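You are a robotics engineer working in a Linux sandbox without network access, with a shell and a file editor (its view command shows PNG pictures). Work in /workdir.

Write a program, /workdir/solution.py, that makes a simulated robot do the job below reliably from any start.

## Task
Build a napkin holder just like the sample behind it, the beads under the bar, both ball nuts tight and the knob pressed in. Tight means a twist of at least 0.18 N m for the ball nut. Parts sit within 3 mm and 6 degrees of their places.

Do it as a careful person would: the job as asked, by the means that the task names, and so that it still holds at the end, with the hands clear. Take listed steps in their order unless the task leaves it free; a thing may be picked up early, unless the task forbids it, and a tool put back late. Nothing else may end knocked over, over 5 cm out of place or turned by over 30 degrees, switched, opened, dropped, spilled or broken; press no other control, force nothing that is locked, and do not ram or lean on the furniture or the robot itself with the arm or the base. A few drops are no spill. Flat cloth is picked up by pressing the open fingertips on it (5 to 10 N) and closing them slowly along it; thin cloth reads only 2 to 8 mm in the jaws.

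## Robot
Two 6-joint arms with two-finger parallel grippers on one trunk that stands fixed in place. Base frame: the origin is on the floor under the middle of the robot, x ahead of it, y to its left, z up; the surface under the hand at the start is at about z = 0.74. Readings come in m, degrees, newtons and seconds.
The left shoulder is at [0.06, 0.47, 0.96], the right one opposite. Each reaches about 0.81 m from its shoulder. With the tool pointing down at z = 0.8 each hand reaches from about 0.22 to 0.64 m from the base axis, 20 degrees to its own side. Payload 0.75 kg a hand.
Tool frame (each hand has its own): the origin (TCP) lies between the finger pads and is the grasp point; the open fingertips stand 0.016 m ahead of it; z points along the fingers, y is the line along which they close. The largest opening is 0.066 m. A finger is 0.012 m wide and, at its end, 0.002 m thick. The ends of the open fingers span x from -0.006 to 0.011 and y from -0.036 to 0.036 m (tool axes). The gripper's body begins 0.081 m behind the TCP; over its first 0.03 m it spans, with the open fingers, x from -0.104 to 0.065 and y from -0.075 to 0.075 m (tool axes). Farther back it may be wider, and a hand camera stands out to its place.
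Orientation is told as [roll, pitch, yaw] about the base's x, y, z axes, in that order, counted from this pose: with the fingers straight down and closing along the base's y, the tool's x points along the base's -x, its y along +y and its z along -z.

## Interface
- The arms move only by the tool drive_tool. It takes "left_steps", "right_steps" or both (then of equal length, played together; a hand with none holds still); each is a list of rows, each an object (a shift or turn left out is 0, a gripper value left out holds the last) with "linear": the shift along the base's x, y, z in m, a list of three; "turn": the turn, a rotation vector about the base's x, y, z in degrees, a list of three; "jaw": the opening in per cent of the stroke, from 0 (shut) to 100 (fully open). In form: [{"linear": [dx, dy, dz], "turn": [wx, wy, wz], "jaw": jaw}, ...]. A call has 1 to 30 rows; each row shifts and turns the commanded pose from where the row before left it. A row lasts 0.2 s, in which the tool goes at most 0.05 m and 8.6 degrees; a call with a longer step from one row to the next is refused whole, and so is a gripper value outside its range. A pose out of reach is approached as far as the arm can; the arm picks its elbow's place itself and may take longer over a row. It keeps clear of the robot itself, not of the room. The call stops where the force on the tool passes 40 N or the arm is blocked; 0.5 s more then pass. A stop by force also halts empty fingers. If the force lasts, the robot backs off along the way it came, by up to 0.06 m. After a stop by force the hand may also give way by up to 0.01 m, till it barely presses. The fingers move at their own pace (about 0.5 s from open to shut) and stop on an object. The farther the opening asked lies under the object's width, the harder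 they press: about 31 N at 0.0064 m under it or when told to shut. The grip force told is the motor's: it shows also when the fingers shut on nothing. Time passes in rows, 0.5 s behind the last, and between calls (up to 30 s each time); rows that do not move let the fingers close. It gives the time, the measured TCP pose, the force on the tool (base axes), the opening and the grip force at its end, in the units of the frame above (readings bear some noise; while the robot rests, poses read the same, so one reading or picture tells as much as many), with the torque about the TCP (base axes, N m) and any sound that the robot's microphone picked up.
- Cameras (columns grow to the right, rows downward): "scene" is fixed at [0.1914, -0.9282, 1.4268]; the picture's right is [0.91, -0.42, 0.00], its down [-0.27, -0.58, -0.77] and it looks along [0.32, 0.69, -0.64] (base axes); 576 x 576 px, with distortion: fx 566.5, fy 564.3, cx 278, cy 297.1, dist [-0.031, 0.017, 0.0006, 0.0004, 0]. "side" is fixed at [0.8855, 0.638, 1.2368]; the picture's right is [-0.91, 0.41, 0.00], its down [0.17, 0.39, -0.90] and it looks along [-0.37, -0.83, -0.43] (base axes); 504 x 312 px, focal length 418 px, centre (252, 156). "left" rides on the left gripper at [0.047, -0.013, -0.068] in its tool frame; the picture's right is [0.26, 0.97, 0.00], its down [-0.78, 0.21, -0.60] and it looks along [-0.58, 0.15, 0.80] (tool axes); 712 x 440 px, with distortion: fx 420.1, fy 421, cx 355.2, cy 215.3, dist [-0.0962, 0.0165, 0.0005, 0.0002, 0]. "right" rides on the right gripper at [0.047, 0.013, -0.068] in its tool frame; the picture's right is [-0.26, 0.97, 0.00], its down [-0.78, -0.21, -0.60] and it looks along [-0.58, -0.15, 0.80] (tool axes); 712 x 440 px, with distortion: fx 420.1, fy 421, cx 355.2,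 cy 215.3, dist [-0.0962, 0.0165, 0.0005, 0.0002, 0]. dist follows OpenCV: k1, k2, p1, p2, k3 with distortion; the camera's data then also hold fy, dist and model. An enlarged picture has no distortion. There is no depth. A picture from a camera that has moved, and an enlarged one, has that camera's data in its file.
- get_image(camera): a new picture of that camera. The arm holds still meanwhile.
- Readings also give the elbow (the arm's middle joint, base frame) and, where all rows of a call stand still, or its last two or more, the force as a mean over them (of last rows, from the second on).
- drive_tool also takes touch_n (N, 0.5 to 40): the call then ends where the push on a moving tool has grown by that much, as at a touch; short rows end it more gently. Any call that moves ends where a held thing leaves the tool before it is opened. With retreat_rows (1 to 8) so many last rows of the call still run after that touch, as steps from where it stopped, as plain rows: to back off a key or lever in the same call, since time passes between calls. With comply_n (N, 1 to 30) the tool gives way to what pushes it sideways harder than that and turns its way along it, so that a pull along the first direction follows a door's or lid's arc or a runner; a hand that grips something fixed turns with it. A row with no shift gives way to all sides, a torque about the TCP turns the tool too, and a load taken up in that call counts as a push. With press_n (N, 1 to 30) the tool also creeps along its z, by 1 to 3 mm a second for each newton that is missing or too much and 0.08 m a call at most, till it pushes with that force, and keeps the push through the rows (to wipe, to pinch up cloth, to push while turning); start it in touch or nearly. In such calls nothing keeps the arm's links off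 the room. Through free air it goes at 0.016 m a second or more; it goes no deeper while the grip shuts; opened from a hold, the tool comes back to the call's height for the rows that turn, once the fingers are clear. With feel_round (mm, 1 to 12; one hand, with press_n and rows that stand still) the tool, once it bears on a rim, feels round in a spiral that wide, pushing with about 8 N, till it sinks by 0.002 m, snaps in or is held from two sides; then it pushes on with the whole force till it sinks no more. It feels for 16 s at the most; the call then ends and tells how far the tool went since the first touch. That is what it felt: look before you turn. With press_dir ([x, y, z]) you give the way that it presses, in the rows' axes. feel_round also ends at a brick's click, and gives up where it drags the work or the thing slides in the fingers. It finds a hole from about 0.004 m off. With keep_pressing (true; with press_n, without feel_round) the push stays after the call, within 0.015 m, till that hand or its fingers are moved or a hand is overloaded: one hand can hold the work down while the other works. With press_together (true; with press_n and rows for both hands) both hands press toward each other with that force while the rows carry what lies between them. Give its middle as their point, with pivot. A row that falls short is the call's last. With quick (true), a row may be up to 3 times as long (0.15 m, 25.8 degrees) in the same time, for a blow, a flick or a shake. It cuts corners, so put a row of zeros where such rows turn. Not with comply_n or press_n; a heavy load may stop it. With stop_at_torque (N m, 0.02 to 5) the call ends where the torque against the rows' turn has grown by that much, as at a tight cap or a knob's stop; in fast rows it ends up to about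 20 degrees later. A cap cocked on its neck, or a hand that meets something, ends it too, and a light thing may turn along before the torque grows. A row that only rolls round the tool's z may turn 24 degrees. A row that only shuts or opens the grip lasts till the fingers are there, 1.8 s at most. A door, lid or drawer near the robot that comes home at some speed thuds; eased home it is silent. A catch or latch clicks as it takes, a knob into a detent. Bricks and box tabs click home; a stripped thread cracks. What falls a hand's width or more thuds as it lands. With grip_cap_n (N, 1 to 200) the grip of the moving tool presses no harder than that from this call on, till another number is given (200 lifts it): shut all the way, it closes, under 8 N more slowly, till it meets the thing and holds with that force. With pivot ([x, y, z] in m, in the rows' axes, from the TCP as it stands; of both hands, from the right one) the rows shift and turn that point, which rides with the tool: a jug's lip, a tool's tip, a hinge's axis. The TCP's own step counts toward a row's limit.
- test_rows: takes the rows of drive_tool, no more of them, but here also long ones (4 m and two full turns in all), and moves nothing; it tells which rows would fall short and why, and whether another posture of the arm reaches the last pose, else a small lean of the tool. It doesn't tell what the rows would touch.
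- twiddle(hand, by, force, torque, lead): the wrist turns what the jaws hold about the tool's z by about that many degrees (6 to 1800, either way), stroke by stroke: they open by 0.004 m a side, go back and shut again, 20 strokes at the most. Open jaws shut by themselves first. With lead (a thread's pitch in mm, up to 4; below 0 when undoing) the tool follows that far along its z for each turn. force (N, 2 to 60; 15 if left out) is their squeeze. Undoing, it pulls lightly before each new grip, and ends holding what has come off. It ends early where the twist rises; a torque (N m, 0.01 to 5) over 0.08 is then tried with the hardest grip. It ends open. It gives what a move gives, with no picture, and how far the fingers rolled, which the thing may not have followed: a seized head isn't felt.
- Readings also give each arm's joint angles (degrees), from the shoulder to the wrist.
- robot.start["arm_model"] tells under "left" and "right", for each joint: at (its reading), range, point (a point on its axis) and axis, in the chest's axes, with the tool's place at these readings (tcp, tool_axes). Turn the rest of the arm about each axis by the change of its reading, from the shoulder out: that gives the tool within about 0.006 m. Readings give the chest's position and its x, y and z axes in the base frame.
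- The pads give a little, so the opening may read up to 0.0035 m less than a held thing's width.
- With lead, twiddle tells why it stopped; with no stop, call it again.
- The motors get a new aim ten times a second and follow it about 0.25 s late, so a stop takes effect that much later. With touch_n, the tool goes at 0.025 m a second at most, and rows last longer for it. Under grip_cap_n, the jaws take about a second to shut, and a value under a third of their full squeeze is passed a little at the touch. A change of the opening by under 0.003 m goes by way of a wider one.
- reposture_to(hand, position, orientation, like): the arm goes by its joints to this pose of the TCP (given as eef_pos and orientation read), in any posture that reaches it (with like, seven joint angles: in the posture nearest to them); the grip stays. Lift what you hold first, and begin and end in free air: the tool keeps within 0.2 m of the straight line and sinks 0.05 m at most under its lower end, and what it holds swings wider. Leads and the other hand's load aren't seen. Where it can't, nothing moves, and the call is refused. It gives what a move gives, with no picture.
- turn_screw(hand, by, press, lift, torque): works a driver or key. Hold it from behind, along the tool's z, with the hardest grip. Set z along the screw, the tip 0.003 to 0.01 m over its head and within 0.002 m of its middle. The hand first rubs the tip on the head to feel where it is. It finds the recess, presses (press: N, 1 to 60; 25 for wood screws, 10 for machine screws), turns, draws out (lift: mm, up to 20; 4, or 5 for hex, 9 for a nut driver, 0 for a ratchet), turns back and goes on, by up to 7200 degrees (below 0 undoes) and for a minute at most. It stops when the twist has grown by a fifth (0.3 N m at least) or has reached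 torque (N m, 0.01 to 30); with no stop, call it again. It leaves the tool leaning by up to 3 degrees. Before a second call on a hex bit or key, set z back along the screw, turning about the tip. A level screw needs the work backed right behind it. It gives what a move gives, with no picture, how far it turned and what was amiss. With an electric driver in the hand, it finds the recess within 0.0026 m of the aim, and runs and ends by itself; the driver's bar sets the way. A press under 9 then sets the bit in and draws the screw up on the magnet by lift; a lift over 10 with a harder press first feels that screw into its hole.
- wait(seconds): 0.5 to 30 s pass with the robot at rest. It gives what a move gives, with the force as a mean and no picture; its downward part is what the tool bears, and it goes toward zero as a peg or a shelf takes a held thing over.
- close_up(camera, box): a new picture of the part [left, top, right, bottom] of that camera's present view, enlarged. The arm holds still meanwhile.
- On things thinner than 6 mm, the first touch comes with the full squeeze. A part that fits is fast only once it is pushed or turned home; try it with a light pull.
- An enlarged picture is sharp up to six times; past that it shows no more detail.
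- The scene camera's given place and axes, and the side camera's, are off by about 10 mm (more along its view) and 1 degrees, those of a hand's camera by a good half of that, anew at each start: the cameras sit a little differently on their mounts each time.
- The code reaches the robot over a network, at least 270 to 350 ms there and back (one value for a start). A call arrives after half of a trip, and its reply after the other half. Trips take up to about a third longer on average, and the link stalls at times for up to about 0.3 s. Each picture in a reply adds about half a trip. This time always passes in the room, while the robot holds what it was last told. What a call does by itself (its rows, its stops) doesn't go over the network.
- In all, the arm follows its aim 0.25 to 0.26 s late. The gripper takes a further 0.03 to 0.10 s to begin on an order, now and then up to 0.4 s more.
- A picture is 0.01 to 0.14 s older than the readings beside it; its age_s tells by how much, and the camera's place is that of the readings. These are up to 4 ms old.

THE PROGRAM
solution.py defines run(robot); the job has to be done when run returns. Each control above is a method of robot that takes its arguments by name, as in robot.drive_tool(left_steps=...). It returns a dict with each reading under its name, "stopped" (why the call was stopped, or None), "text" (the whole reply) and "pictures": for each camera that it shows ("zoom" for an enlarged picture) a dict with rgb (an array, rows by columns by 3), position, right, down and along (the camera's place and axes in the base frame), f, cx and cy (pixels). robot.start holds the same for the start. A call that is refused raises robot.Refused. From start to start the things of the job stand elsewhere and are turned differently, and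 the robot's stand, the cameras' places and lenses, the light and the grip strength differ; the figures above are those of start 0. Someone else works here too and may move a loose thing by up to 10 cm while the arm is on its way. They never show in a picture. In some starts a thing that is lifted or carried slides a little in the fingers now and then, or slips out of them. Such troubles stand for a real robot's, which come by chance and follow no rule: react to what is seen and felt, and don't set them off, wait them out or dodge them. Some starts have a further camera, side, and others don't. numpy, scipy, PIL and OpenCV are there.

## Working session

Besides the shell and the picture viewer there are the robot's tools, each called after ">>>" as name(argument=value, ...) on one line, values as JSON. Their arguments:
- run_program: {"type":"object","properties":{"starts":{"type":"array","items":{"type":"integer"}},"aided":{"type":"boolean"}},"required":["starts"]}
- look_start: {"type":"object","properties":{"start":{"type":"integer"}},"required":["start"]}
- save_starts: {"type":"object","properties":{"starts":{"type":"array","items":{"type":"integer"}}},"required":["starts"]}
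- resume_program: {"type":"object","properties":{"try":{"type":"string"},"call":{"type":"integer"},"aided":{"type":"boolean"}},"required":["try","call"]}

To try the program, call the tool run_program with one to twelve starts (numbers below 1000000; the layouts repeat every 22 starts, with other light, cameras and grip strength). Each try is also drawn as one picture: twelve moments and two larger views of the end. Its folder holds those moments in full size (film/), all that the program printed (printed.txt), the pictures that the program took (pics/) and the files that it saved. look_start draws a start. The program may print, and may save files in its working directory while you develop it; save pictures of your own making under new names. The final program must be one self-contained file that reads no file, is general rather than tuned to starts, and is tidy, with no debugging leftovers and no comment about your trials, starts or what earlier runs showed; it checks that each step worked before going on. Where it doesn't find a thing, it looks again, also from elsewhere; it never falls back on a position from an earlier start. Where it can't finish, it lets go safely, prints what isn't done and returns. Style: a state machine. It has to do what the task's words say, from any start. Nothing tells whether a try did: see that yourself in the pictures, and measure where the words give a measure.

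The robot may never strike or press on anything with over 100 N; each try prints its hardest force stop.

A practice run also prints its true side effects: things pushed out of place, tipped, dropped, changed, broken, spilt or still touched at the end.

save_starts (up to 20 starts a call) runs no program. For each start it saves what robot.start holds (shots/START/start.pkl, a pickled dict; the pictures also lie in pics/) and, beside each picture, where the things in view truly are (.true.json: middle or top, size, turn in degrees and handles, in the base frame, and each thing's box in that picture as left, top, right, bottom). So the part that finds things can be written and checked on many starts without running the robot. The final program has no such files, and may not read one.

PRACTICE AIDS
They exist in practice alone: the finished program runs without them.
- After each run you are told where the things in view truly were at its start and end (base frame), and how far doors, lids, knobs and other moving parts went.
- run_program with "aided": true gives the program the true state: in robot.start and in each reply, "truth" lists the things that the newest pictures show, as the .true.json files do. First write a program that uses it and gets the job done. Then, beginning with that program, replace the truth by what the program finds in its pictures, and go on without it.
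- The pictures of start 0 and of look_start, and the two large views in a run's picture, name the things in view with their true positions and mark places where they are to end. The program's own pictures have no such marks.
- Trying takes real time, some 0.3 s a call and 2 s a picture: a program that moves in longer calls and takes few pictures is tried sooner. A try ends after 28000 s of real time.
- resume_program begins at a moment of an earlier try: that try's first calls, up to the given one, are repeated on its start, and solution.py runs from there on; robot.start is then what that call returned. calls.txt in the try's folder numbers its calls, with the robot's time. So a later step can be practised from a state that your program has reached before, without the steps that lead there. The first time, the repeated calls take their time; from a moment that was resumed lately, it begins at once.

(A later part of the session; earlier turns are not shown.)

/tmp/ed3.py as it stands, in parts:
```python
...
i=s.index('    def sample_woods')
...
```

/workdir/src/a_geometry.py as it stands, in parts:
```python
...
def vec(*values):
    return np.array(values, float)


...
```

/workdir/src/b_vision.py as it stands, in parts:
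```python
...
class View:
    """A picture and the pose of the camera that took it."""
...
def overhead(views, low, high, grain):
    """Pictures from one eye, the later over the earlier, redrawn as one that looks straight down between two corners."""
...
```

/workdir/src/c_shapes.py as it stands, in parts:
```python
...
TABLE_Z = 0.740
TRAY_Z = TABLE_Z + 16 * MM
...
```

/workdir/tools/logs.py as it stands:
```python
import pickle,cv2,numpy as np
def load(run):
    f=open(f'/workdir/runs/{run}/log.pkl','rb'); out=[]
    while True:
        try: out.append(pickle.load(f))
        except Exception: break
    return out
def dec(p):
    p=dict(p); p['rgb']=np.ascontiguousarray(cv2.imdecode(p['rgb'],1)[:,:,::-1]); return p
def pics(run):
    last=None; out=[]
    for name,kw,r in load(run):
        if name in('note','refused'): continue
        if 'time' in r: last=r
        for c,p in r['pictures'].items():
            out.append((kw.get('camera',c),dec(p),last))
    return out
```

```bash
cd /workdir; cat src/f_kit.py; cat src/g_world.py
```

```text
# ---------------------------------------------------------------- kinds of parts

TEAL = (-2.5, -3.0, -0.6), (1.5, -0.22, 0.4)        # bounds on the hues of View.hues
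BRASS = (-1.8, 0.05, 0.52), (1.5, 0.8, 3.0), (0.5, -0.05, 0.28), (2.0, 0.25, 3.0)
PALE = (-0.7, 0.08, 0.1), (1.2, 0.42, 0.58)
DARK = (-3.0, 0.06, -0.1), (-0.2, 0.55, 0.4)
WALNUT = (-1.5, 0.1, -0.1), (0.05, 0.5, 0.3)
GREY_GREEN = (-0.4, -0.16, -0.15), (1.0, 0.1, 0.24)

TIP = mm(3.1, 0, 16)                                # the middle of the fingertips' ends, in the tool's axes
ON_SIDE = rot_x(math.pi / 2)
HALF_TURNS = [np.eye(3), rot_z(math.pi), rot_x(math.pi), rot_y(math.pi)]


def turns(step, over=360):
    return [rot_z(a * DEG) for a in range(0, over, step)]


class Grasp:
    """A way to pinch a part: the tool's pose T in the part's axes, the width there, and the gap left beside it when open.

    With a fitting grasp the part can be put in its place. A skewed one turns into its plain one as the fingers shut."""

    def __init__(self, T, width, cost=0.0, fitting=True, gap=4 * MM, plain=None):
        self.T, self.width, self.cost, self.fitting, self.gap, self.plain = T, width, cost, fitting, gap, plain or self


def pinch(width, floor, tilt, along=0, cost=0.0, fitting=True, frame=np.eye(3), skews=()):
    """Grasps that close along the frame's y, tilted along its x, with the fingers' lowest corner at the height floor."""
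    t = tilt * DEG
    T = pose(mm(along + 3.5 * math.sin(t), 0, floor + 5 * abs(math.sin(t))), tool_axes(0, t)) @ pose(-TIP)
    plain = Grasp(pose(R=frame) @ T, width * MM, cost + ((tilt - 6) / 35) ** 2, fitting)
    grasps, middle = [plain], pose(mm(along, 0, floor + 4))
    for yaw, lean in skews:
        skewed = shifted(middle @ pose(R=rot_z(yaw * DEG) @ rot_x(lean * DEG)) @ inv(middle) @ T, mm(0, 0, 0.1 * abs(lean)))
        grasps.append(Grasp(pose(R=frame) @ skewed, plain.width, abs(yaw) / 10 + abs(lean) / 5, fitting,
                            (4 + 0.1 * abs(yaw) + 0.08 * abs(lean)) * MM, plain))
    return grasps


class Kind:
    """What is known of a sort of part: its looks, the turns that leave it the same, how it can lie and be held."""

    def __init__(self, name, shape, tint, alike, rests, grasps, stands=True):
        self.name, self.shape, self.tint, self.grasps, self.stands = name, shape, tint, sum(grasps, []), stands
        self.alike = np.array([pose(R=R) for R in alike])
        self.rests = [pose(mm(0, 0, height), R) for R, height in rests]
        corners = np.vstack(shape.solids)
        self.low, self.high = corners.min(0), corners.max(0)
        self.length, self.depth = float((self.high - self.low).max()), -self.low[2]
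        self.round = len(alike) > 4
        steps = [np.linspace(a, b, math.ceil((b - a) / 0.014) + 1) for a, b in zip(self.low, self.high)]
        self.bulk = np.array(list(itertools.product(*steps)))

    def resting(self, rests):
        """These rests, turned about the vertical in steps so fine that one of them matches."""
        step = 3 if self.length > 0.1 else 6 if self.length > 0.05 else 15
        poses = []
        for rest in rests:
            over = step if self.round and abs(rest[2, 2]) > 0.99 else 360 if len(self.alike) == 24 else 180
            poses += [pose(R=R) @ rest for R in turns(step, over)]
        return poses


def ring_kind(name, tint, shape, radius, half_height, floor):
    grasps = [pinch(2 * radius, floor + raised, tilt, cost=0.5 * raised)
              for tilt in (-45, -30, -15, 0, 8, 16, 24, 32, 45, 60) for raised in (0, 1.5)]
    grasps += [pinch(2 * radius, floor + raised, tilt, fitting=False) for tilt in (-90, -75, 75, 90) for raised in (0, 2)]
    grasps += [pinch(2 * half_height, -2, tilt, along, 1.0, False, ON_SIDE) for tilt in (0, 20) for along in (-3, 0, 3)]
    return Kind(name, shape, tint, [R @ F for R in turns(15) for F in HALF_TURNS[::2]],
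                [(np.eye(3), half_height), (ON_SIDE, radius)], grasps)


def strip_kind(name, tint, shape, half_width, places):
    skews = sorted({(yaw * k, lean * j) for yaw, lean in ((12, 0), (24, 0), (0, 8), (0, 15), (15, 8), (24, 15))
                    for k in (-1, 1) for j in (-1, 1)})
    grasps = [pinch(2 * half_width, -4.5, tilt, along, (along / 25) ** 2 * 0.5, abs(along) <= 22, skews=skews * (tilt > 10))
              for tilt in (-15, 0, 10, 20, 30, 38) for along in places]
    grasps += [pinch(2 * half_width, -1.5, tilt, along, 1.5 + (along / 25) ** 2 * 0.5, abs(along) <= 22)
               for tilt in (0, 15) for along in places]
    grasps += [pinch(12, 2, tilt, along, (along / 25) ** 2 * 0.5, False, ON_SIDE) for tilt in (0, 15, 30) for along in places]
    return Kind(name, shape, tint, HALF_TURNS, [(np.eye(3), 6), (ON_SIDE, half_width)], grasps)


def spindle_kind(name, tint):
    grasps = [pinch(13, floor, tilt, cost=cost + 1.5 * (tilt < -9)) for floor, cost in ((-3, 0.0), (7, 0.3), (22.5, 1.2))
              for tilt in (-55, -40, -8, 0, 6, 12, 18, 28, 40, 55)]
    return Kind(name, spindle_shape(), tint, [R @ F for R in turns(15) for F in HALF_TURNS[::2]], [(ON_SIDE, 6.5)],
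                grasps, stands=False)


BEAD = ring_kind("bead", TEAL, bead_shape(), 9.4, 6, -4.5)
COLLAR = ring_kind("collar", BRASS, collar_shape(), 8, 4, -2.8)
BAR = strip_kind("bar", TEAL, bar_shape(), 12, (-84, -55, -22, 0, 22, 55, 84))
RAIL = strip_kind("rail", PALE, rail_shape(), 11, (-68, -45, -18, 0, 18, 45, 68))
DARK_SPINDLE = spindle_kind("dark spindle", DARK)
PALE_SPINDLE = spindle_kind("pale spindle", PALE)
PLATE = Kind("name plate", plate_shape(), PALE, HALF_TURNS[:2], [(np.eye(3), 14), (ON_SIDE, 3)],
             [pinch(6, 2, tilt, along, (along / 20) ** 2 * 0.5, skews=[(0, lean) for lean in (-26, -21, -16, -11, -6, 6, 11, 16, 21, 26)])
              for tilt in (-15, 0, 10, 20, 30, 40, 50) for along in (-28, -14, 0, 14, 28)])
NUT = Kind("ball nut", nut_shape(), DARK, turns(15), [(np.eye(3), 12.5)],
           [pinch(25, -7, 0, along=-3.1)] + [pinch(25, -7, tilt, fitting=False) for tilt in (-15, 12, 24, 35)])
KNOB = Kind("knob", knob_shape(), BRASS, turns(15), [(np.eye(3), 0), (rot_x(100 * DEG), 7.5), (rot_x(math.pi), 23)],
            [pinch(22, 12, tilt, cost=1.5 * (tilt < 0)) for tilt in (-50, -35, -15, 0, 8, 16, 24, 35, 50)], stands=False)
SPINDLES = (DARK_SPINDLE, PALE_SPINDLE)


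# ---------------------------------------------------------------- the holder


class Seat:
    """A place for a part in a fixture. Going down, the part first meets something at the first of the heights entries."""

    def __init__(self, kind, local, entries, push):
        self.kind, self.local, self.entries, self.push = kind, local, mm(*entries), push
        self.fixture, self.part, self.failures = None, None, 0
        self.snug = self.fast = False       # whether the part has been felt to meet its stop, and felt or heard to be fast
        self.done = False                   # whether it has been seen to be in place

    @property
    def T(self):
        return self.fixture.T @ self.local


def holder_seats(spindle_kinds):
    """The holder's seats in the order of work; the spindles' kinds are listed hole by hole."""
    def on_rods(kind, height, entries, push, R=None):
        return [Seat(kind, pose((x, 0, height * MM), R), entries, push) for x in (-ROD_X, ROD_X)]
    holes = [(x, y, 30 * MM) for x in (-ROD_X, ROD_X) for y in HOLES_Y]
    return [on_rods(BEAD, 6, [91.5], 0),
            [Seat(BAR, pose(mm(0, 0, 18)), [79.5], 0)],
            [Seat(kind, pose(hole), [10.5], 14) for kind, hole in zip(spindle_kinds, holes)],
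            [Seat(PLATE, pose((0, SLOT_Y, 17.8 * MM)), [8], 20)],
            on_rods(RAIL, 66, [31.5, 10.5], 30, rot_z(math.pi / 2)),
            on_rods(COLLAR, 76, [19.5], 0),
            on_rods(NUT, 92.5, [11.5], 0),
            [Seat(KNOB, pose(mm(0, 0, 24)), [8], 28)]]


def rack_seats():
    sockets = [Seat(PALE_SPINDLE, pose(mm(x, y, 30)), [10.5], 0) for x in (-30, 40) for y in (-84, -28, 28, 84)]
    return sockets + [Seat(PLATE, pose(mm(110, 0, 17.8), rot_z(math.pi / 2)), [8], 0)]


SLOT = slot_shape()
BASE_MEMBERS = [(base_shape(), SAME), (SLOT, pose((0, SLOT_Y, 0)))]
TRAY_MEMBERS = [(block_shape(150, 120, 16), SAME)]
RACK_MEMBERS = TRAY_MEMBERS + [(SLOT, pose(mm(110, 0, 0), rot_z(math.pi / 2)))] + [
    (peg_shape(), pose(mm(-105, y, 0))) for y in (-84, -28, 28, 84)]
ON_PLINTH = pose(mm(0, 0, 20), rot_z(-35 * DEG))
SAMPLE_MEMBERS = [(block_shape(123, 128, 40), SAME)] + [(shape, ON_PLINTH @ M) for shape, M in BASE_MEMBERS + [
    (seat.kind.shape, seat.local) for group in holder_seats(SPINDLES * 4) for seat in group]]


# ---------------------------------------------------------------- what stands on the table

AREA = vec(0.12, -0.86, TABLE_Z), vec(1.12, 0.62, TRAY_Z)


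class Fixture:
    """A thing that stands flat on the table; its place is part of the belief. Its origin is the middle of its top."""

    def __init__(self, name, belief, members, level, tint, loose):
        self.name, self.belief, self.members, self.level, self.tint, self.loose = name, belief, members, level, tint, loose

    @property
    def found(self):
        return self.name in self.belief.slots

    @property
    def T(self):
        return level_pose(self.belief[self.name], self.level)

    @property
    def corners(self):
        return apply(self.T, self.members[0][0].solids[0][[1, 3, 7, 5]])


class Part:
    """A part that lies loose, sits in a seat, or is held; unseen, it has no pose."""

    def __init__(self, kind):
        self.kind, self.members = kind, [(kind.shape, SAME)]
        self.local, self.seat, self.arm = None, None, None
        self.grasp, self.failed = None, []      # how it is held, and the arms and grasps with which something went wrong
        self.last_seen, self.sought, self.shoves = None, False, 0

    def lose(self):
        self.last_seen, self.sought = self.T[:3, 3], False
        self.move(None)

    def move(self, T, seat=None, arm=None):
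        if self.seat:
            self.seat.part, self.seat.done = None, False
            self.seat.fast &= seat is self.seat
        if self.arm:
            self.arm.held = None
        self.seat, self.arm = seat, arm
        self.local = inv(seat.fixture.T) @ T if seat else inv(arm.T) @ T if arm else T
        if seat:
            seat.part = self
        if arm:
            arm.held = self

    @property
    def T(self):
        return self.seat.fixture.T @ self.local if self.seat else self.arm.T @ self.local if self.arm else self.local

    @property
    def done(self):
        return bool(self.seat and self.seat.done)


def nearest_rest(kind, T):
    """The way of lying that is nearest to the pose, and the direction in the part that would then point up."""
    options = [(rest, up) for rest in kind.rests for up in kind.alike[:, :3, :3] @ rest[2, :3]]
    return max(options, key=lambda option: option[1] @ T[2, :3])


class Relief:
    """The height of things over the table, in mm on a grid of 1 mm."""

    def __init__(self, things, ground=None):
        size = np.round((AREA[1] - AREA[0])[:2] / MM).astype(int)
        self.heights = {0: ground.heights[0].copy() if ground else np.zeros(size, np.uint8)}
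        for thing in things:
            for shape, M in thing.members:
                self.add(shape, thing.T @ M)

    def add(self, shape, T):
        grid = self.heights[0]
        for corners, planes in zip(shape.solids, shape.planes()):
            cells = (apply(T, corners) - AREA[0])[:, :2] / MM
            low, high = np.clip([np.floor(cells.min(0)), np.ceil(cells.max(0))], 0, grid.shape).astype(int)
            x, y = (AREA[0][i] + (np.arange(low[i], high[i]) + 0.5) * MM - T[i, 3] for i in (0, 1))
            top, bottom = np.full((len(x), len(y)), 1.0), np.full((len(x), len(y)), -1.0)
            for (nx, ny, nz), offset in zip(planes[:, :3] @ T[:3, :3].T, planes[:, 3]):
                z = -(nx * x[:, None] + ny * y[None, :] + offset) / (nz if abs(nz) > 1e-6 else 1e-6)
                top, bottom = (top, np.maximum(bottom, z)) if nz < -1e-6 else (np.minimum(top, z), bottom)
            height = np.where(top > bottom, np.clip(np.round((top + T[2, 3] - TABLE_Z) / MM), 0, 255), 0)
            window = grid[low[0]:high[0], low[1]:high[1]]
            np.maximum(window, height.astype(np.uint8), out=window)

    def grown(self, margin):
        if margin not in self.heights:
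            step = min(margin, 2 - margin % 2)
            kernel = cv2.getStructuringElement(cv2.MORPH_RECT if margin % 8 in (1, 6) else cv2.MORPH_ELLIPSE, (2 * step + 1,) * 2)
            self.heights[margin] = cv2.dilate(self.grown(margin - step), kernel)
        return self.heights[margin]

    def cells(self, points):
        size = self.heights[0].shape
        x, y = (np.clip(((points[..., i] - AREA[0][i]) * 1000).astype(np.int32), 0, size[i] - 1) for i in (0, 1))
        return x * size[1] + y

    def top(self, points, margin=0):
        """The highest level within margin mm of each point."""
        return TABLE_Z + self.grown(margin).take(self.cells(points)) * MM

    def rooms(self, points, *margins):
        """For each margin, how far the lowest of each set of points is above what stands within so many mm of it."""
        cells, heights = self.cells(points), ((points[..., 2] - TABLE_Z) / MM).astype(np.float32)
        return [(heights - self.grown(margin).take(cells)).min(-1) * MM for margin in margins]

    def lay(self, kind, T):
        """The pose in which a part comes to rest if lowered from T; a long one may lean on an edge."""
        rest, up = nearest_rest(kind, T)
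        level = pose(T[:3, 3], turn_between(T[:3, :3] @ up, UP) @ T[:3, :3])
        if kind.length < 0.08:
            ring = np.array([T[:3, 3] + 5 * MM * heading(a) for a in range(7)])
            return shifted(level, UP * (np.median(self.top(ring)) + rest[2, 3] - T[2, 3]))
        steps = [np.linspace(a + 0.0005, b - 0.0005, math.ceil((b - a) / 0.003)) for a, b in zip(kind.low, kind.high)]
        steps[np.abs(up).argmax()] = [0.0]
        sole, laid = np.array(list(itertools.product(*steps))) - up * rest[2, 3], level
        for _ in range(2):
            points = apply(laid, sole)
            plane = linprog((0, 0, 1), -np.c_[points[:, :2] - points[:, :2].mean(0), np.ones(len(points))], -self.top(points),
                            bounds=[(-1, 1), (-1, 1), (0, 2)]).x
            normal = unit(vec(-plane[0], -plane[1], 1))
            laid = pose((T[0, 3], T[1, 3], plane[2] + rest[2, 3] * normal[2]), turn_between(UP, normal) @ level[:3, :3])
        return laid


class World:
    """The fixtures, the parts and their seats."""

    def __init__(self, belief):
        self.base = Fixture("base", belief, BASE_MEMBERS, BASE_Z, WALNUT, vec(0.4 * MM, 0.4 * MM, 0.2 * DEG))
        still = vec(0.1 * MM, 0.1 * MM, 0.03 * DEG)
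        self.rack = Fixture("rack", belief, RACK_MEMBERS, TRAY_Z, GREY_GREEN, still)
        self.tray = Fixture("tray", belief, TRAY_MEMBERS, TRAY_Z, GREY_GREEN, still)
        self.sample = Fixture("sample", belief, SAMPLE_MEMBERS, PLINTH_Z, TEAL, still)
        self.fixtures = [self.base, self.rack, self.tray, self.sample]
        self.stores = rack_seats()
        for seat in self.stores:
            seat.fixture = self.rack
        self.stages, self.parts, self.outline = [], [], None

    def lay_out(self, spindle_kinds):
        self.stages = holder_seats(spindle_kinds)
        for seat in self.seats:
            seat.fixture = self.base
        self.parts = [Part(seat.kind) for seat in self.seats]
        self.outline = ConvexHull(np.vstack([fixture.corners for fixture in self.fixtures])[:, :2]).equations

    @property
    def seats(self):
        return [seat for stage in self.stages for seat in stage]

    @property
    def stage(self):
        """The seats that are to be filled next."""
        return next(([seat for seat in stage if not seat.done] for stage in self.stages if not all(seat.done for seat in stage)), [])

    @property
    def missing(self):
        """The parts whose places are not known, and which are needed next or have not been searched for."""
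        return [part for part in self.parts if part.local is None
                and (not part.sought or any(seat.kind is part.kind for seat in self.stage))]

    def dressed(self, fixture):
        """The shapes of a fixture with the parts that sit in it; the rack's are all taken to be there until parts are known."""
        seats = [seat for seat in self.stores + self.seats if seat.fixture is fixture and (seat.part or not self.parts)]
        return fixture.members + [(seat.kind.shape, seat.local) for seat in seats]

    def things(self, *without):
        """All that stands on the table at a known place."""
        known = [fixture for fixture in self.fixtures if fixture.found]
        known += [part for part in self.parts if part.local is not None and not part.arm]
        return [thing for thing in known if thing not in without]

    def screens(self, view, T, size, *without):
        """The shapes that may hide, from the view, some of what is within size of T."""
        eye = view.T[:3, 3]
        sight, distance = unit(T[:3, 3] - eye), norm(T[:3, 3] - eye)
        found = []
        for thing in self.things(*without) + [part for part in self.parts if part.arm and part not in without]:
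            for shape, M in thing.members:
                M = thing.T @ M
                offset = M[:3, 3] - eye
                if norm(np.cross(offset, sight)) < shape.radius() + size * min(1.0, (offset @ sight + shape.radius()) / distance):
                    found.append((shape, M, 0.0015 if isinstance(thing, Part) else -0.001))
        return found

    def landmarks(self, view, fixture):
        """The shapes by which a fixture is known, the parts pressed into it included, and those that may hide them."""
        fixed = [seat for seat in self.seats if seat.fixture is fixture and seat.done and seat.push and not seat.failures]
        return (fixture.members + [(seat.kind.shape, seat.local) for seat in fixed],
                self.screens(view, fixture.T, 0.2, fixture, *(seat.part for seat in fixed)))

    def off_base(self, points):
        """How far points lie outside the base's outline."""
        return (np.abs(apply(inv(self.base.T), points))[..., :2] - mm(100, 80)).max(-1)

    def beyond(self, points):
        """How far points lie outside the outline of the fixtures, within which there surely is table."""
        return (points[..., :2] @ self.outline[:, :2].T + self.outline[:, 2]).max(-1)
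```

```bash
cd /workdir; tail -32 runs/028_start2209/out.txt | grep -v "stored" | cut -c1-190
```

```text
[34] search knob (0.95, array([ 400.55, -390.75,  756.04]), array([-0., -0.,  1.]))
[34] search ball nut (1.0, array([ 386.77, -446.56,  768.53]), array([0., 0., 1.]))
[34] search ball nut (1.0, array([ 400.16, -321.1 ,  768.54]), array([-0., -0.,  1.]))
[34] search bead (0.95, array([373.19, 257.  , 762.1 ]), array([-0.,  0.,  1.]))
[34] search bead (0.85, array([370.93, 201.27, 761.97]), array([0., 0., 1.]))
[34] search collar (1.0, array([ 412.66, -177.75,  743.97]), array([-0., -0.,  1.]))
[34] search collar (0.98, array([335.54,   3.96, 744.03]), array([-0.,  0.,  1.]))
[34] STATE choose t=53 cpu=12
[34] STATE shift_base t=53 cpu=12
[34] PULLS [0, 0, 0, 0, 0, 0, 0, 0, 0, 0, 0] [-118.26  -42.09    0.      0.      0.    -22.45]
[34] STATE pick t=53 cpu=13
[34] go right [ 0.55 -0.27  0.81] room 15 1 1
[36] look right base 0.95/146/1
[36] refind rail 0.88 0.91/210 [ 0.17 -1.62  0.39  0.58 -3.98  0.66]
[36]   other 0.99 0.93 0.94/208 [  0.86  -1.76   0.35   1.11 -12.34   2.01]
[37]   settle 0 [0.37 0.42 1.84] [-0.16  0.1  -0.01]
[40]   settle 2 [-0.76 -0.04 -0.45] [ 0.24 -0.03 -0.19]
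[42] down [ 2.54  0.87 -0.13 -0.17 -0.4  -0.27] [ 0.8 -0.2  2.4]
[43] centred [-3.49 -3.07 -3.72 -0.37  0.87  0.11] y -3.5 [ 6.7  3.6 -3.2]
[44] grip 21.2 28.2 [-3.12 -3.45 -3.25 -0.33  0.87  0.05] [ 4.3  1.4 -1.1]
[45] lift [-0.02 -1.86 20.24 -0.19  0.38  0.11] [ 1.2 -0.4 -3. ]
[45] STATE carry t=91 cpu=14
[45] TROUBLE the rail cannot be put there as it is held
[45] STATE recover t=91 cpu=14
[45] go right [ 0.43 -0.12  1.01] room 18 1 1
[47] look right base 0.92/95/2
[47] STATE choose t=94 cpu=14
[47] NO ROUTE bead
[47] STATE leave t=94 cpu=14
[48]   ! right stopped in row 2 (right hand): the force on the tool changed by as much as was asked; the commanded pose now lies on the row's line, as far along as the tool got {'stopped in 
[50]   ! right None {'heard': 'thud'} [-0.6 -0.6  0.2] w 30.3
[50] go right [ 0.26 -0.57  1.05] room 18 2 1
```

```bash
cd /workdir; grep -n "MOVE\|LOOSEN\|DRAG\|TROUBLE\|NO ROUTE\|PULLS" runs/028_start2208/out.txt | tail -22 | cut -c1-150; grep -n "MOVE\|LOOSEN\|DRAG\|TROUBLE\|NO ROUTE\|PULLS" runs/028_start2208/out.txt | head -8 | cut -c1-150
```

```text
558:[548] MOVE dark spindle left 0.5/1.1 True [0.58 0.18 0.79] [0.49 0.08 0.79]
589:[577] MOVE name plate left 2.7/3.2 True [0.64 0.27 0.77] [ 0.39 -0.04  0.78]
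622:[610] MOVE rail right 0.0/0.1 True [ 0.54 -0.27  0.76] [ 0.47 -0.09  0.83]
669:[656] NO ROUTE rail
671:[656] LOOSEN rail [ 0.7  -0.22  0.75] [-0. -0.  1.] None
672:[656] DRAG right 1.4/24.2 [ 27.   -46.77   0.  ]
684:[664] NO ROUTE rail
686:[664] LOOSEN rail [ 0.72 -0.26  0.75] [-0.01 -0.01  1.  ] None
687:[664] DRAG right 0.9/22.9 [ 14.07 -79.77   0.  ]
699:[673] NO ROUTE rail
701:[673] LOOSEN rail [ 0.74 -0.31  0.75] [-0.03  0.02  1.  ] None
702:[673] DRAG right 1.5/22.6 [  3.13 -17.73   0.  ]
708:[675] NO ROUTE rail
710:[675] LOOSEN rail [ 0.74 -0.34  0.75] [-0.   -0.01  1.  ] None
711:[675] DRAG right 0.9/21.8 [ -3.13 -17.73   0.  ]
723:[686] NO ROUTE rail
725:[686] LOOSEN rail [ 0.74 -0.36  0.75] [-0.02  0.01  1.  ] None
726:[686] DRAG right 0.8/11.3 [-27.   -46.77   0.  ]
739:[698] NO ROUTE rail
741:[698] LOOSEN rail [ 0.71 -0.4   0.75] [-0. -0.  1.] None
742:[698] DRAG right 0.5/9.8 [ -3.13 -17.73   0.  ]
755:[711] NO ROUTE rail
53:[37] PULLS [1, 1, 1, 0, 0, 0, 0, 0, 0, 0, 0, 0] [-103.05  -43.9     0.      0.      0.     17.5 ]
70:[55] PULLS [1, 1, 1, 1, 0, 0, 0, 0, 0, 0, 0, 0] [-105.85  -44.71    0.      0.      0.     14.06]
80:[69] PULLS [0, 0, 0, 0, 0, 0, 0, 0, 0] [-82.56 -24.74   0.     0.     0.    27.95]
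91:[82] PULLS [0, 0, 0, 0] [-36.62   3.81   0.     0.     0.    13.16]
101:[95] LOOSEN rail [ 0.71 -0.24  0.75] [ 0. -0.  1.] None
102:[95] DRAG right 0.9/23.8 [-13.79  11.57   0.  ]
110:[98] LOOSEN rail [ 0.71 -0.25  0.75] [-0. -0.  1.] None
111:[98] DRAG right 0.9/24.1 [ 3.13 17.73  0.  ]
```

```bash
cd /workdir/tools; cat > t_top.py <<'EOF'
# t_top.py run:call ... : overhead mosaic of the last scene views at or before that call
from lib import *
ims=[]
for arg in sys.argv[1:]:
    run,call=arg.split(':'); n=0; scene=[]
    for name,kw,r in load(run):
        if name in('note','refused','start'): continue
        n+=1
        if n>int(call): break
        if r.get('pictures') and kw['camera']=='scene':
            if name=='get_image': scene=[]
            scene.append(View(dec(list(r['pictures'].values())[0])))
    f=overhead(scene,vec(.2,-.7,TABLE_Z),vec(.85,.45,TRAY_Z),0.0013)
    im=(255*(f.rgb[:,:,::-1]/255.)**.7).astype(np.uint8); ims.append(im)
ims=[i if i.shape[0]<i.shape[1] else np.rot90(i) for i in ims]
cv2.imwrite('/workdir/view/out.png',np.vstack(ims))
EOF
python3 t_top.py 028_start2209:34 028_start2208:37
```

```text
(no output)
```

View /workdir/view/out.png

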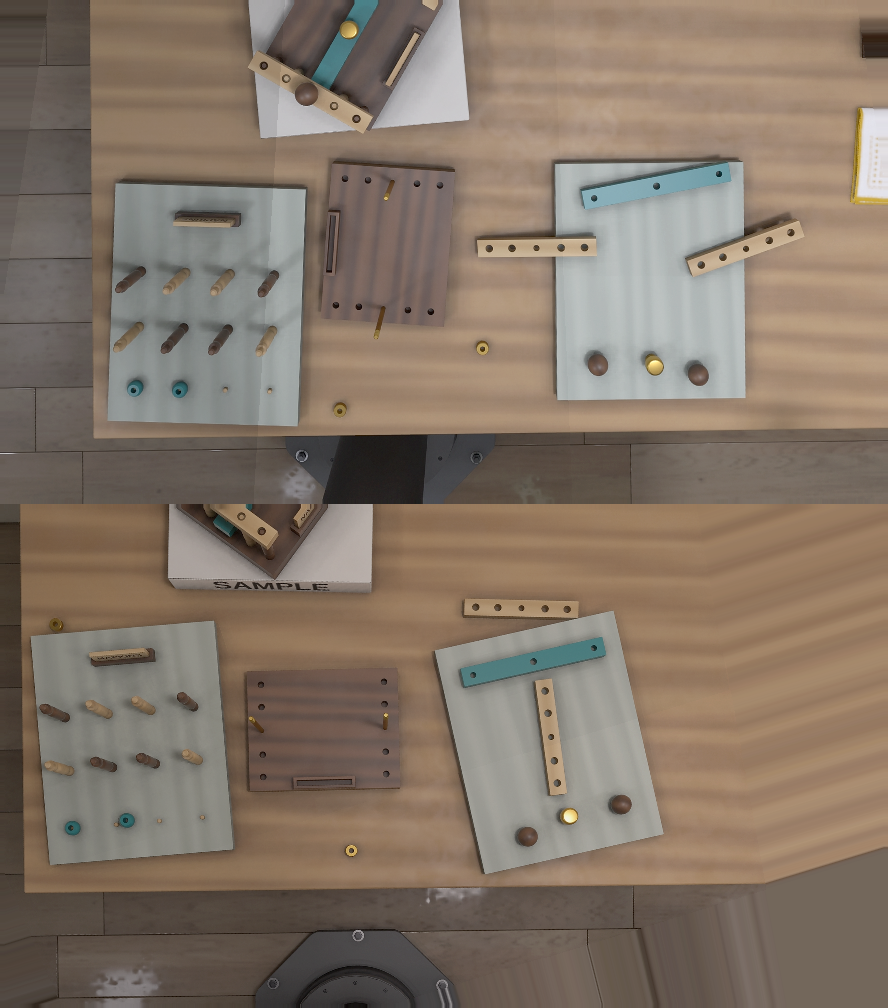

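```bash
cd /workdir; grep -A12 "LOOSEN rail" runs/028_start2208/out.txt | grep "LOOSEN\|DRAG\|dragged\|refind\|other\|down" | cut -c1-135 | head -60
```

```text
[95] LOOSEN rail [ 0.71 -0.24  0.75] [ 0. -0.  1.] None
[95] DRAG right 0.9/23.8 [-13.79  11.57   0.  ]
[98] refind rail 0.86 0.92/271 [-5.44 -5.03  0.77 -0.11 -0.13 -0.03]
[98]   other 0.94 0.92 0.92/271 [-5.52 -5.05  0.89 -0.1  -0.07 -0.02]
[98] LOOSEN rail [ 0.71 -0.25  0.75] [-0. -0.  1.] None
[98] DRAG right 0.9/24.1 [ 3.13 17.73  0.  ]
[100] refind rail 0.85 0.86/311 [-0.14  0.17  0.08 -0.01 -0.2  -0.08]
[100]   other 0.87 0.85 0.86/311 [-0.16  0.17  0.09 -0.01 -0.13 -0.08]
[106] down [-1.28 -0.5   0.51 -0.02  0.18 -0.06] [-6.2 -1.6  2.2]
[107] dragged [ 6.07 16.96 -3.53  0.07 -0.02 -0.08] [ 3.13 17.73  0.  ] [-6.4 -3.3  2.8]
[109] refind rail 0.79 0.87/276 [-8.01 -3.3   0.23  0.13 -0.34  1.35]
[109]   other 0.92 0.87 0.88/274 [-8.32 -3.29  0.47 -0.   -0.21  1.14]
[109] LOOSEN rail [ 0.7  -0.23  0.75] [ 0. -0.  1.] None
[109] DRAG right 0.8/23.8 [-9.   15.59  0.  ]
[112] refind rail 0.91 0.91/322 [-0.41 -0.18 -0.11 -0.14 -0.1  -0.22]
[112]   other 0.91 0.90 0.91/322 [-0.42 -0.19 -0.11 -0.12 -0.02 -0.2 ]
[118] down [-1.66 -0.47  0.41 -0.23  0.04  0.26] [-6.6 -1.8  3.2]
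[119] dragged [-1.16  6.75 -0.58  0.06 -1.15 -0.89] [-9.   15.59  0.  ] [4.4 0.2 2.7]
[123] refind rail 0.45 0.91/294 [ -5.88  -2.82  -1.14  -0.65 -14.75  -3.02]
[123]   other 0.98 0.97 0.98/295 [  0.33  -1.77  -8.56   4.11 -17.24   0.08]
[123] LOOSEN rail [ 0.7  -0.23  0.75] [-0. -0.  1.] None
[123] DRAG right 0.9/23.8 [-9.   15.59  0.  ]
[125] refind rail 0.92 0.93/286 [-0.3  -0.16  0.91  0.   -0.02  0.04]
[125]   other 0.93 0.93 0.93/285 [-0.38 -0.18  0.98  0.02  0.07  0.06]
[131] down [-0.35  0.18 -0.11 -0.03  0.2  -0.08] [-5.7 -2.9  1. ]
[132] dragged [-0.79  5.23 -3.4   0.47 -0.86 -0.81] [-9.   15.59  0.  ] [7.4 1.4 3.4]
[135] refind rail 0.34 0.81/295 [-10.68   3.69  -0.93  -0.17 -13.5   -2.26]
[135]   other 0.95 0.95 0.95/283 [ -4.16   5.31  -8.62   4.28 -17.08   0.81]
[656] LOOSEN rail [ 0.7  -0.22  0.75] [-0. -0.  1.] None
[656] DRAG right 1.4/24.2 [ 27.   -46.77   0.  ]
[658] refind rail 0.96 0.97/201 [-0.59 -0.59  0.48  0.07 -0.24 -0.  ]
[658]   other 0.94 0.96 0.96/199 [-1.05 -0.53  0.76  0.15 -0.05  0.18]
[661] down [-1.23 -0.16  0.59  0.05  0.21  0.17] [-4.7 -2.   3.1]
[662] dragged [ 27.27 -41.25  -3.45   0.65  -0.8    0.87] [ 27.   -46.77   0.  ] [-4.2  0.1  4.7]
[664] refind rail 0.86 0.91/222 [-3.88 -4.44 -0.35 -0.41 -0.56 -0.49]
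[664]   other 0.23 0.13 0.17/55 [-30.56  15.9   12.57 -17.21  14.83 -78.63]
[664] LOOSEN rail [ 0.72 -0.26  0.75] [-0.01 -0.01  1.  ] None
[664] DRAG right 0.9/22.9 [ 14.07 -79.77   0.  ]
[666] refind rail 0.88 0.89/318 [-0.92 -0.14  0.5   0.31  0.21  0.6 ]
[666]   other 0.90 0.88 0.89/319 [-0.98 -0.14  0.53  0.32  0.32  0.61]
[670] down [ 0.25  0.1  -0.19  0.09  0.11 -0.12] [-5.5 -2.3  2.3]
[671] dragged [ 18.44 -58.52  -2.26   0.47  -1.96   1.25] [ 14.07 -79.77   0.  ] [-0.6  3.3  7.1]
[673] refind rail 0.55 0.64/192 [ 0.44  8.41  0.51 -1.84  1.22 -3.32]
[673]   other 0.89 0.53 0.55/117 [ -8.86 -50.22   4.27   1.12  89.85  -0.26]
[673] LOOSEN rail [ 0.74 -0.31  0.75] [-0.03  0.02  1.  ] None
[673] DRAG right 1.5/22.6 [  3.13 -17.73   0.  ]
[675] refind rail 0.65 0.66/277 [-1.93 -0.96  0.53  0.18 -0.94 -0.04]
[675]   other 0.98 0.99 1.00/264 [ -0.68 -29.85  -0.29   1.62  -1.56   2.53]
[675] LOOSEN rail [ 0.74 -0.34  0.75] [-0.   -0.01  1.  ] None
[675] DRAG right 0.9/21.8 [ -3.13 -17.73   0.  ]
[677] refind rail 0.95 0.95/306 [ 0.12  0.22  0.26  0.14 -0.21  0.16]
[677]   other 0.95 0.94 0.95/305 [ 0.08  0.22  0.28  0.14 -0.07  0.16]
[683] down [-1.15 -0.37  0.47  0.14  0.39  0.03] [-6.8 -0.8  2.7]
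[684] dragged [-1.32 -6.69 -3.5   0.26 -1.47  0.72] [ -3.13 -17.73   0.  ] [7.  2.9 2.6]
[686] refind rail 0.79 0.88/119 [-0.29 -9.23 -0.47 -0.89  0.34  0.65]
[686]   other 0.06 0.03 0.04/123 [ -8.93 -22.68  10.47  -3.51   0.98 -90.85]
[686] LOOSEN rail [ 0.74 -0.36  0.75] [-0.02  0.01  1.  ] None
[686] DRAG right 0.8/11.3 [-27.   -46.77   0.  ]
[688] refind rail 0.93 0.94/300 [-1.11 -0.17  0.76  0.83 -0.89  1.03]
[688]   other 0.94 0.93 0.94/300 [-1.27 -0.15  0.87  0.88 -0.71  1.09]
```

```bash
cd /workdir; grep "LOOSEN\|DRAG\|dragged\|refind collar\|other\|TROUBLE\|MOVE collar\|NO ROUTE\|search collar\|gone collar" runs/028_start2202/out.txt | awk '{n=substr($1,2)+0} n<75 || n>560' | cut -c1-135 | grep -v "refind rail" | head -50
```

```text
[37] search collar (1.0, array([407.07, 209.83, 759.99]), array([-0.,  0.,  1.]))
[37] search collar (1.0, array([604.08,   5.69, 759.99]), array([0., 0., 1.]))
[593]   other 1.00 1.00 1.00/172 [-3.01 -1.7   0.24 -0.16  0.02  0.01]
[617] MOVE collar left 1.1/2.0 True [0.41 0.21 0.76] [ 0.45 -0.08  0.84]
[621] refind collar 0.85 0.88/112 [-4.32 -0.09 -0.58  0.31 -0.8  -0.05]
[641] NO ROUTE collar
[641] LOOSEN collar [0.6  0.01 0.76] [0. 0. 1.] None
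[641] DRAG left 1.7/8.6 [-18.   0.   0.]
[644] refind collar 0.00 0.00/0 [-2.42 -0.14 -0.22 -0.    0.17 -0.  ]
[644] TROUBLE a collar is not where it was
[658] search collar (0.45, array([599.63,   7.6 , 764.01]), array([0., 1., 0.]))
[660] search collar (0.88, array([615.05,   1.32, 743.9 ]), array([-0.,  0.,  1.]))
[660] NO ROUTE collar
[660] LOOSEN collar [0.62 0.   0.74] [-0.  0.  1.] None
[660] NO ROUTE collar
[660] LOOSEN collar [0.62 0.   0.74] [-0.  0.  1.] None
[660] NO ROUTE collar
[660] LOOSEN collar [0.62 0.   0.74] [-0.  0.  1.] None
[660] NO ROUTE collar
```

```bash
cd /workdir; grep "LOOSEN\|DRAG\|dragged\|refind collar\|TROUBLE\|MOVE collar\|NO ROUTE\|search collar\|gone collar" runs/028_start2213/out.txt | cut -c1-135 | head -64
```

```text
[38] search collar (0.89, array([325.44, 123.75, 744.01]), array([-0.,  0.,  1.]))
[38] search collar (0.28, array([ 387.54, -345.01,  760.06]), array([-0., -0.,  1.]))
[40] search collar (-0.08, array([517.96,  63.25, 780.02]), array([-0.,  1.,  0.]))
[43] search collar None
[45] search collar None
[48] search collar None
[50] search collar None
[52] search collar None
[54] search collar (0.33, array([536.4 ,  51.48, 747.93]), array([ 0.,  1., -0.]))
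[56] search collar None
[58] search collar (0.32, array([454.09, 372.29, 747.95]), array([0., 1., 0.]))
[60] search collar (0.3, array([783.62, 379.1 , 747.96]), array([-0.,  1.,  0.]))
[62] search collar (0.18, array([453.21,  38.17, 743.68]), array([ 0., -0.,  1.]))
[64] search collar (0.23, array([416.41, 344.81, 747.91]), array([-0.,  1.,  0.]))
[67] search collar None
[69] search collar None
[71] search collar (0.19, array([ 461.88, -217.68,  747.96]), array([0., 1., 0.]))
[73] search collar None
[75] search collar None
[77] search collar (0.53, array([ 384.25, -342.31,  760.09]), array([0., 0., 1.]))
[616] MOVE collar right 0.0/0.6 True [ 0.38 -0.34  0.76] [ 0.49 -0.13  0.84]
[619] refind collar 0.26 0.26/110 [-1.66 -0.15 -0.02 -0.42 -0.69  0.  ]
[619] TROUBLE a collar is not where it was
[634] search collar None
[636] search collar (0.39, array([ 389.55, -338.09,  760.17]), array([ 0., -0.,  1.]))
[639] search collar None
[642] search collar None
[644] search collar (0.51, array([ 383.81, -343.48,  760.08]), array([ 0., -0.,  1.]))
[644] MOVE collar right 0.0/0.6 True [ 0.38 -0.34  0.76] [ 0.49 -0.13  0.84]
[646] refind collar 0.25 0.26/110 [ 3.05 -1.02  0.1  -1.1   0.62  0.01]
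[646] TROUBLE a collar is not where it was
[661] search collar None
[663] search collar (0.36, array([ 392.92, -345.74,  764.14]), array([0., 1., 0.]))
[666] search collar (0.5, array([317.52, 128.99, 747.91]), array([-0.,  1.,  0.]))
[666] MOVE collar left 2.8/9.2 False [0.33 0.12 0.74] [0.35 0.02 0.74]
[668] refind collar 0.94 0.97/34 [-5.01 -0.37 -0.02  0.01 -0.83 -0.  ]
[668] MOVE collar left 1.2/13.0 False [0.32 0.13 0.75] [0.39 0.06 0.75]
[670] refind collar 0.30 0.31/75 [ 1.95 -2.55 -0.05  0.11  0.01 -0.92]
[670] TROUBLE a collar is not where it was
[685] search collar (0.27, array([ 382.42, -345.78,  760.11]), array([-0., -0.,  1.]))
[687] search collar (0.14, array([337.15, -23.03, 747.93]), array([-0.,  1.,  0.]))
[689] search collar None
[692] search collar None
[694] search collar None
[697] search collar (0.26, array([377.38, -22.86, 748.21]), array([0., 1., 0.]))
[699] search collar None
[701] search collar (0.38, array([523.62, -63.36, 744.17]), array([-0., -0.,  1.]))
[703] search collar None
[706] search collar None
[709] search collar (0.33, array([295.44, 366.31, 747.94]), array([0., 1., 0.]))
[712] search collar (-0.15, array([304.81,  35.81, 766.16]), array([-0., -0.,  1.]))
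[715] search collar (0.27, array([641.88, 375.44, 747.98]), array([0., 1., 0.]))
[717] search collar (0.42, array([521.97, -55.93, 747.99]), array([-0.,  1., -0.]))
[719] search collar None
[722] search collar None
[724] search collar (0.57, array([ 382.46, -344.32,  760.15]), array([0., 0., 1.]))
[724] MOVE collar right 0.0/0.6 True [ 0.38 -0.34  0.76] [ 0.49 -0.13  0.84]
[726] refind collar 0.23 0.23/112 [-0.3   1.61  0.   -0.29 -0.24 -0.01]
[726] TROUBLE a collar is not where it was
[741] search collar None
[743] search collar (0.28, array([ 389.32, -338.2 ,  760.09]), array([0., 0., 1.]))
[746] search collar None
[749] search collar None
[751] search collar (0.52, array([ 382.91, -338.31,  760.04]), array([-0., -0.,  1.]))
```

```bash
cd /workdir/tools; python3 t_top.py 028_start2213:38 028_start2202:658; cp ../view/out.png ../view/a.png; K=0.6 python3 t_f.py 028_start2202 2 644 660; cat ../src/h_finding.py
```

```text
# ---------------------------------------------------------------- finding things in pictures

JITTER = [mm(0, 0, 0), mm(4, 0, 0), mm(-4, 0, 0), mm(0, 4, 0), mm(0, -4, 0)]


def around(point, distance):
    """The corners of the square of table that reaches that far from the point."""
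    return vec(point[0] - distance, point[1] - distance, TABLE_Z), vec(point[0] + distance, point[1] + distance, TRAY_Z)


def tiles(view, pixels):
    """Boxes, each a third of the view across, that between them cover these pixels."""
    size = vec(view.width, view.height) // 3
    last = vec(view.width, view.height) - size
    pixels = pixels[view.shows(pixels)]
    corners = np.array(list(itertools.product(*(np.linspace(0, end, 33).round() for end in last))))
    low, high = corners + 10 * (corners > 0), corners + size - 10 * (corners < last)
    inside = ((pixels > low[:, None]) & (pixels < high[:, None])).all(2)
    left, weight, boxes = inside.any(0), 1 / inside.sum(0).clip(1) ** 2, []
    while left.any():
        best = (inside[:, left] @ weight[left]).argmax()
        left &= ~inside[best]
        boxes.append([int(edge) for edge in (*corners[best], *(corners[best] + size))])
    return boxes


def share(view, tint, size):
    """For each pixel, how much of the square of that many pixels around it has the tint."""
    return cv2.blur(view.tinted(tint).astype(np.float32), (size, size))


def within(view, pixels):
    """What the view shows inside the outline of these pixels."""
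    mask = np.zeros(view.blind.shape, np.uint8)
    if len(pixels) > 2:
        cv2.fillConvexPoly(mask, cv2.convexHull(np.round(pixels).astype(np.int32)), 1)
    return cv2.erode(mask, np.ones((3, 3), np.uint8)) > view.blind


def steep(view, points):
    """Whether the view looks down on each point steeply enough to tell what lies there."""
    sight = points - view.T[:3, 3]
    return np.linalg.norm(sight[..., :2], axis=-1) < -1.15 * sight[..., 2]


def paleness(view, pixels):
    """How light and yellow the view is at these pixels, which tells pale wood from dark."""
    u, v = np.round(pixels).astype(int).T
    light, _, yellow = np.median(view.hues()[v, u], 0)
    return light + 8 * yellow


def spot_fixture(views, fixture, members, corners, taken):
    """The best fit of a fixture between two corners that lies on none of the fixtures taken, or None."""
    coarse = overhead(views, corners[0] - mm(150, 150, 0), corners[1] + mm(150, 150, 0), 0.003)
    if fixture.tint is TEAL:
        gate = share(coarse, TEAL, 25) > 0.02
    else:
        gate = share(coarse, fixture.tint, 35) > 0.35
    for other in taken:
        gate &= ~coarse.covered(other.members[0][0].solids, other.T)
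    poses = [pose((0, 0, fixture.level), R) for R in turns(4, 180)]
    fits = []
    for _, pixel, index in sweep(coarse, members, poses, gate, 5):
        T = pose(coarse.on_level(pixel, fixture.level)[0], poses[index][:3, :3])
        if all(norm((T - fit.T)[:2, 3]) > 0.02 for fit in fits):
            fine = overhead(views, *around(T[:3, 3], 0.23), 0.0015)
            both = [locate(fine, members, T @ pose(R=R), spread((0.005, 0.005, 0.004), (0.7, 0.7, 2))) for R in HALF_TURNS[:2]]
            fits.append(max(both, key=lambda fit: fit.merit))
            if fits[-1].support > 0.8:
                break
    return max((fit for fit in fits if fit.support > 0.6 and fit.count > 100), key=lambda fit: fit.merit, default=None)


def match_part(view, world, part, T, doubt, wide=True):
    """Fit a part near T; the fit's worth joins how well its edges and its colour agree."""
    fit = locate(view, part.members, T, doubt, world.screens(view, T, part.kind.length / 2 + 0.01, part), wide)
    inside = within(view, fit.pixels)
    colour = view.tinted(part.kind.tint)[inside].sum() / (inside.sum() + 1)
    fit.worth = fit.support * min(1.0, 0.4 + colour) * min(1.0, 0.5 + fit.count / 50) - 0.008 * fit.cost
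    return fit


def identify(view, world, relief, part, pixel, turned):
    """The best fit of a loose part whose middle is seen near the pixel, turned about as the pose turned tells."""
    kind, guesses, fits = part.kind, [], []
    for level, shift in itertools.product((TABLE_Z, TRAY_Z), JITTER):
        T = relief.lay(kind, pose(view.on_level(pixel, level + turned[2, 3])[0] + shift, turned[:3, :3]))
        T = pose(view.on_level(pixel, T[2, 3])[0], T[:3, :3])
        if all(abs(T[2, 3] - other[2, 3]) > 0.003 or norm(difference(T, other)[3:]) > 5 * DEG for other in guesses):
            guesses.append(T)
    for T in guesses:
        tilt = 0.3 if np.abs(T[2, :3]).max() > 0.9999 else 4
        fit = match_part(view, world, part, T, spread((0.003, 0.003, 0.001), (tilt, tilt, 2 if kind.length > 0.05 else 8)),
                         kind.length > 0.1)
        rest = min((abs(relief.lay(kind, shifted(fit.T, shift / 2))[2, 3] - fit.T[2, 3]) for shift in JITTER))
        fit.worth -= min(0.3, 20 * max(rest - 0.003, 0))
        fits.append(fit)
    return max(fits, key=lambda fit: fit.worth)


def spot_part(view, world, part, rests, most, zone):
    """The fits of a loose part in an overhead view, the best first: away from all known parts, and where zone is true."""
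    kind = part.kind
    solids = [(thing, apply(thing.T @ M, corners)) for thing in world.things(part) for shape, M in thing.members
              for corners in shape.solids]
    known = view.covered([c for thing, c in solids if isinstance(thing, Part) or c[:, 2].max() > TABLE_Z + 0.035], SAME)
    free = view.tinted(kind.tint) & (cv2.dilate(known.astype(np.uint8), np.ones((5, 5), np.uint8)) == 0)
    gate = cv2.dilate((cv2.blur(free.astype(np.float32), (5, 5)) > 0.6).astype(np.uint8), np.ones((11, 11), np.uint8)) > known
    v, u = np.mgrid[4:view.height:8, 4:view.width:8]
    gate &= np.kron(zone(view.on_level(np.c_[u.ravel(), v.ravel()], TABLE_Z + 0.01)).reshape(u.shape), np.ones((8, 8), bool))
    poses = kind.resting(rests)
    places = sweep(view, part.members, [shifted(T, UP * (TABLE_Z + 0.008)) for T in poses], gate, most)
    relief = Relief(world.things(part)) if places else None
    fits = [identify(view, world, relief, part, pixel, poses[index]) for _, pixel, index in places]
    for fit in fits:
        inside = within(view, fit.pixels)
        fit.worth -= known[inside].sum() / (inside.sum() + 1) / 2
    return sorted(fits, key=lambda fit: -fit.worth)
```

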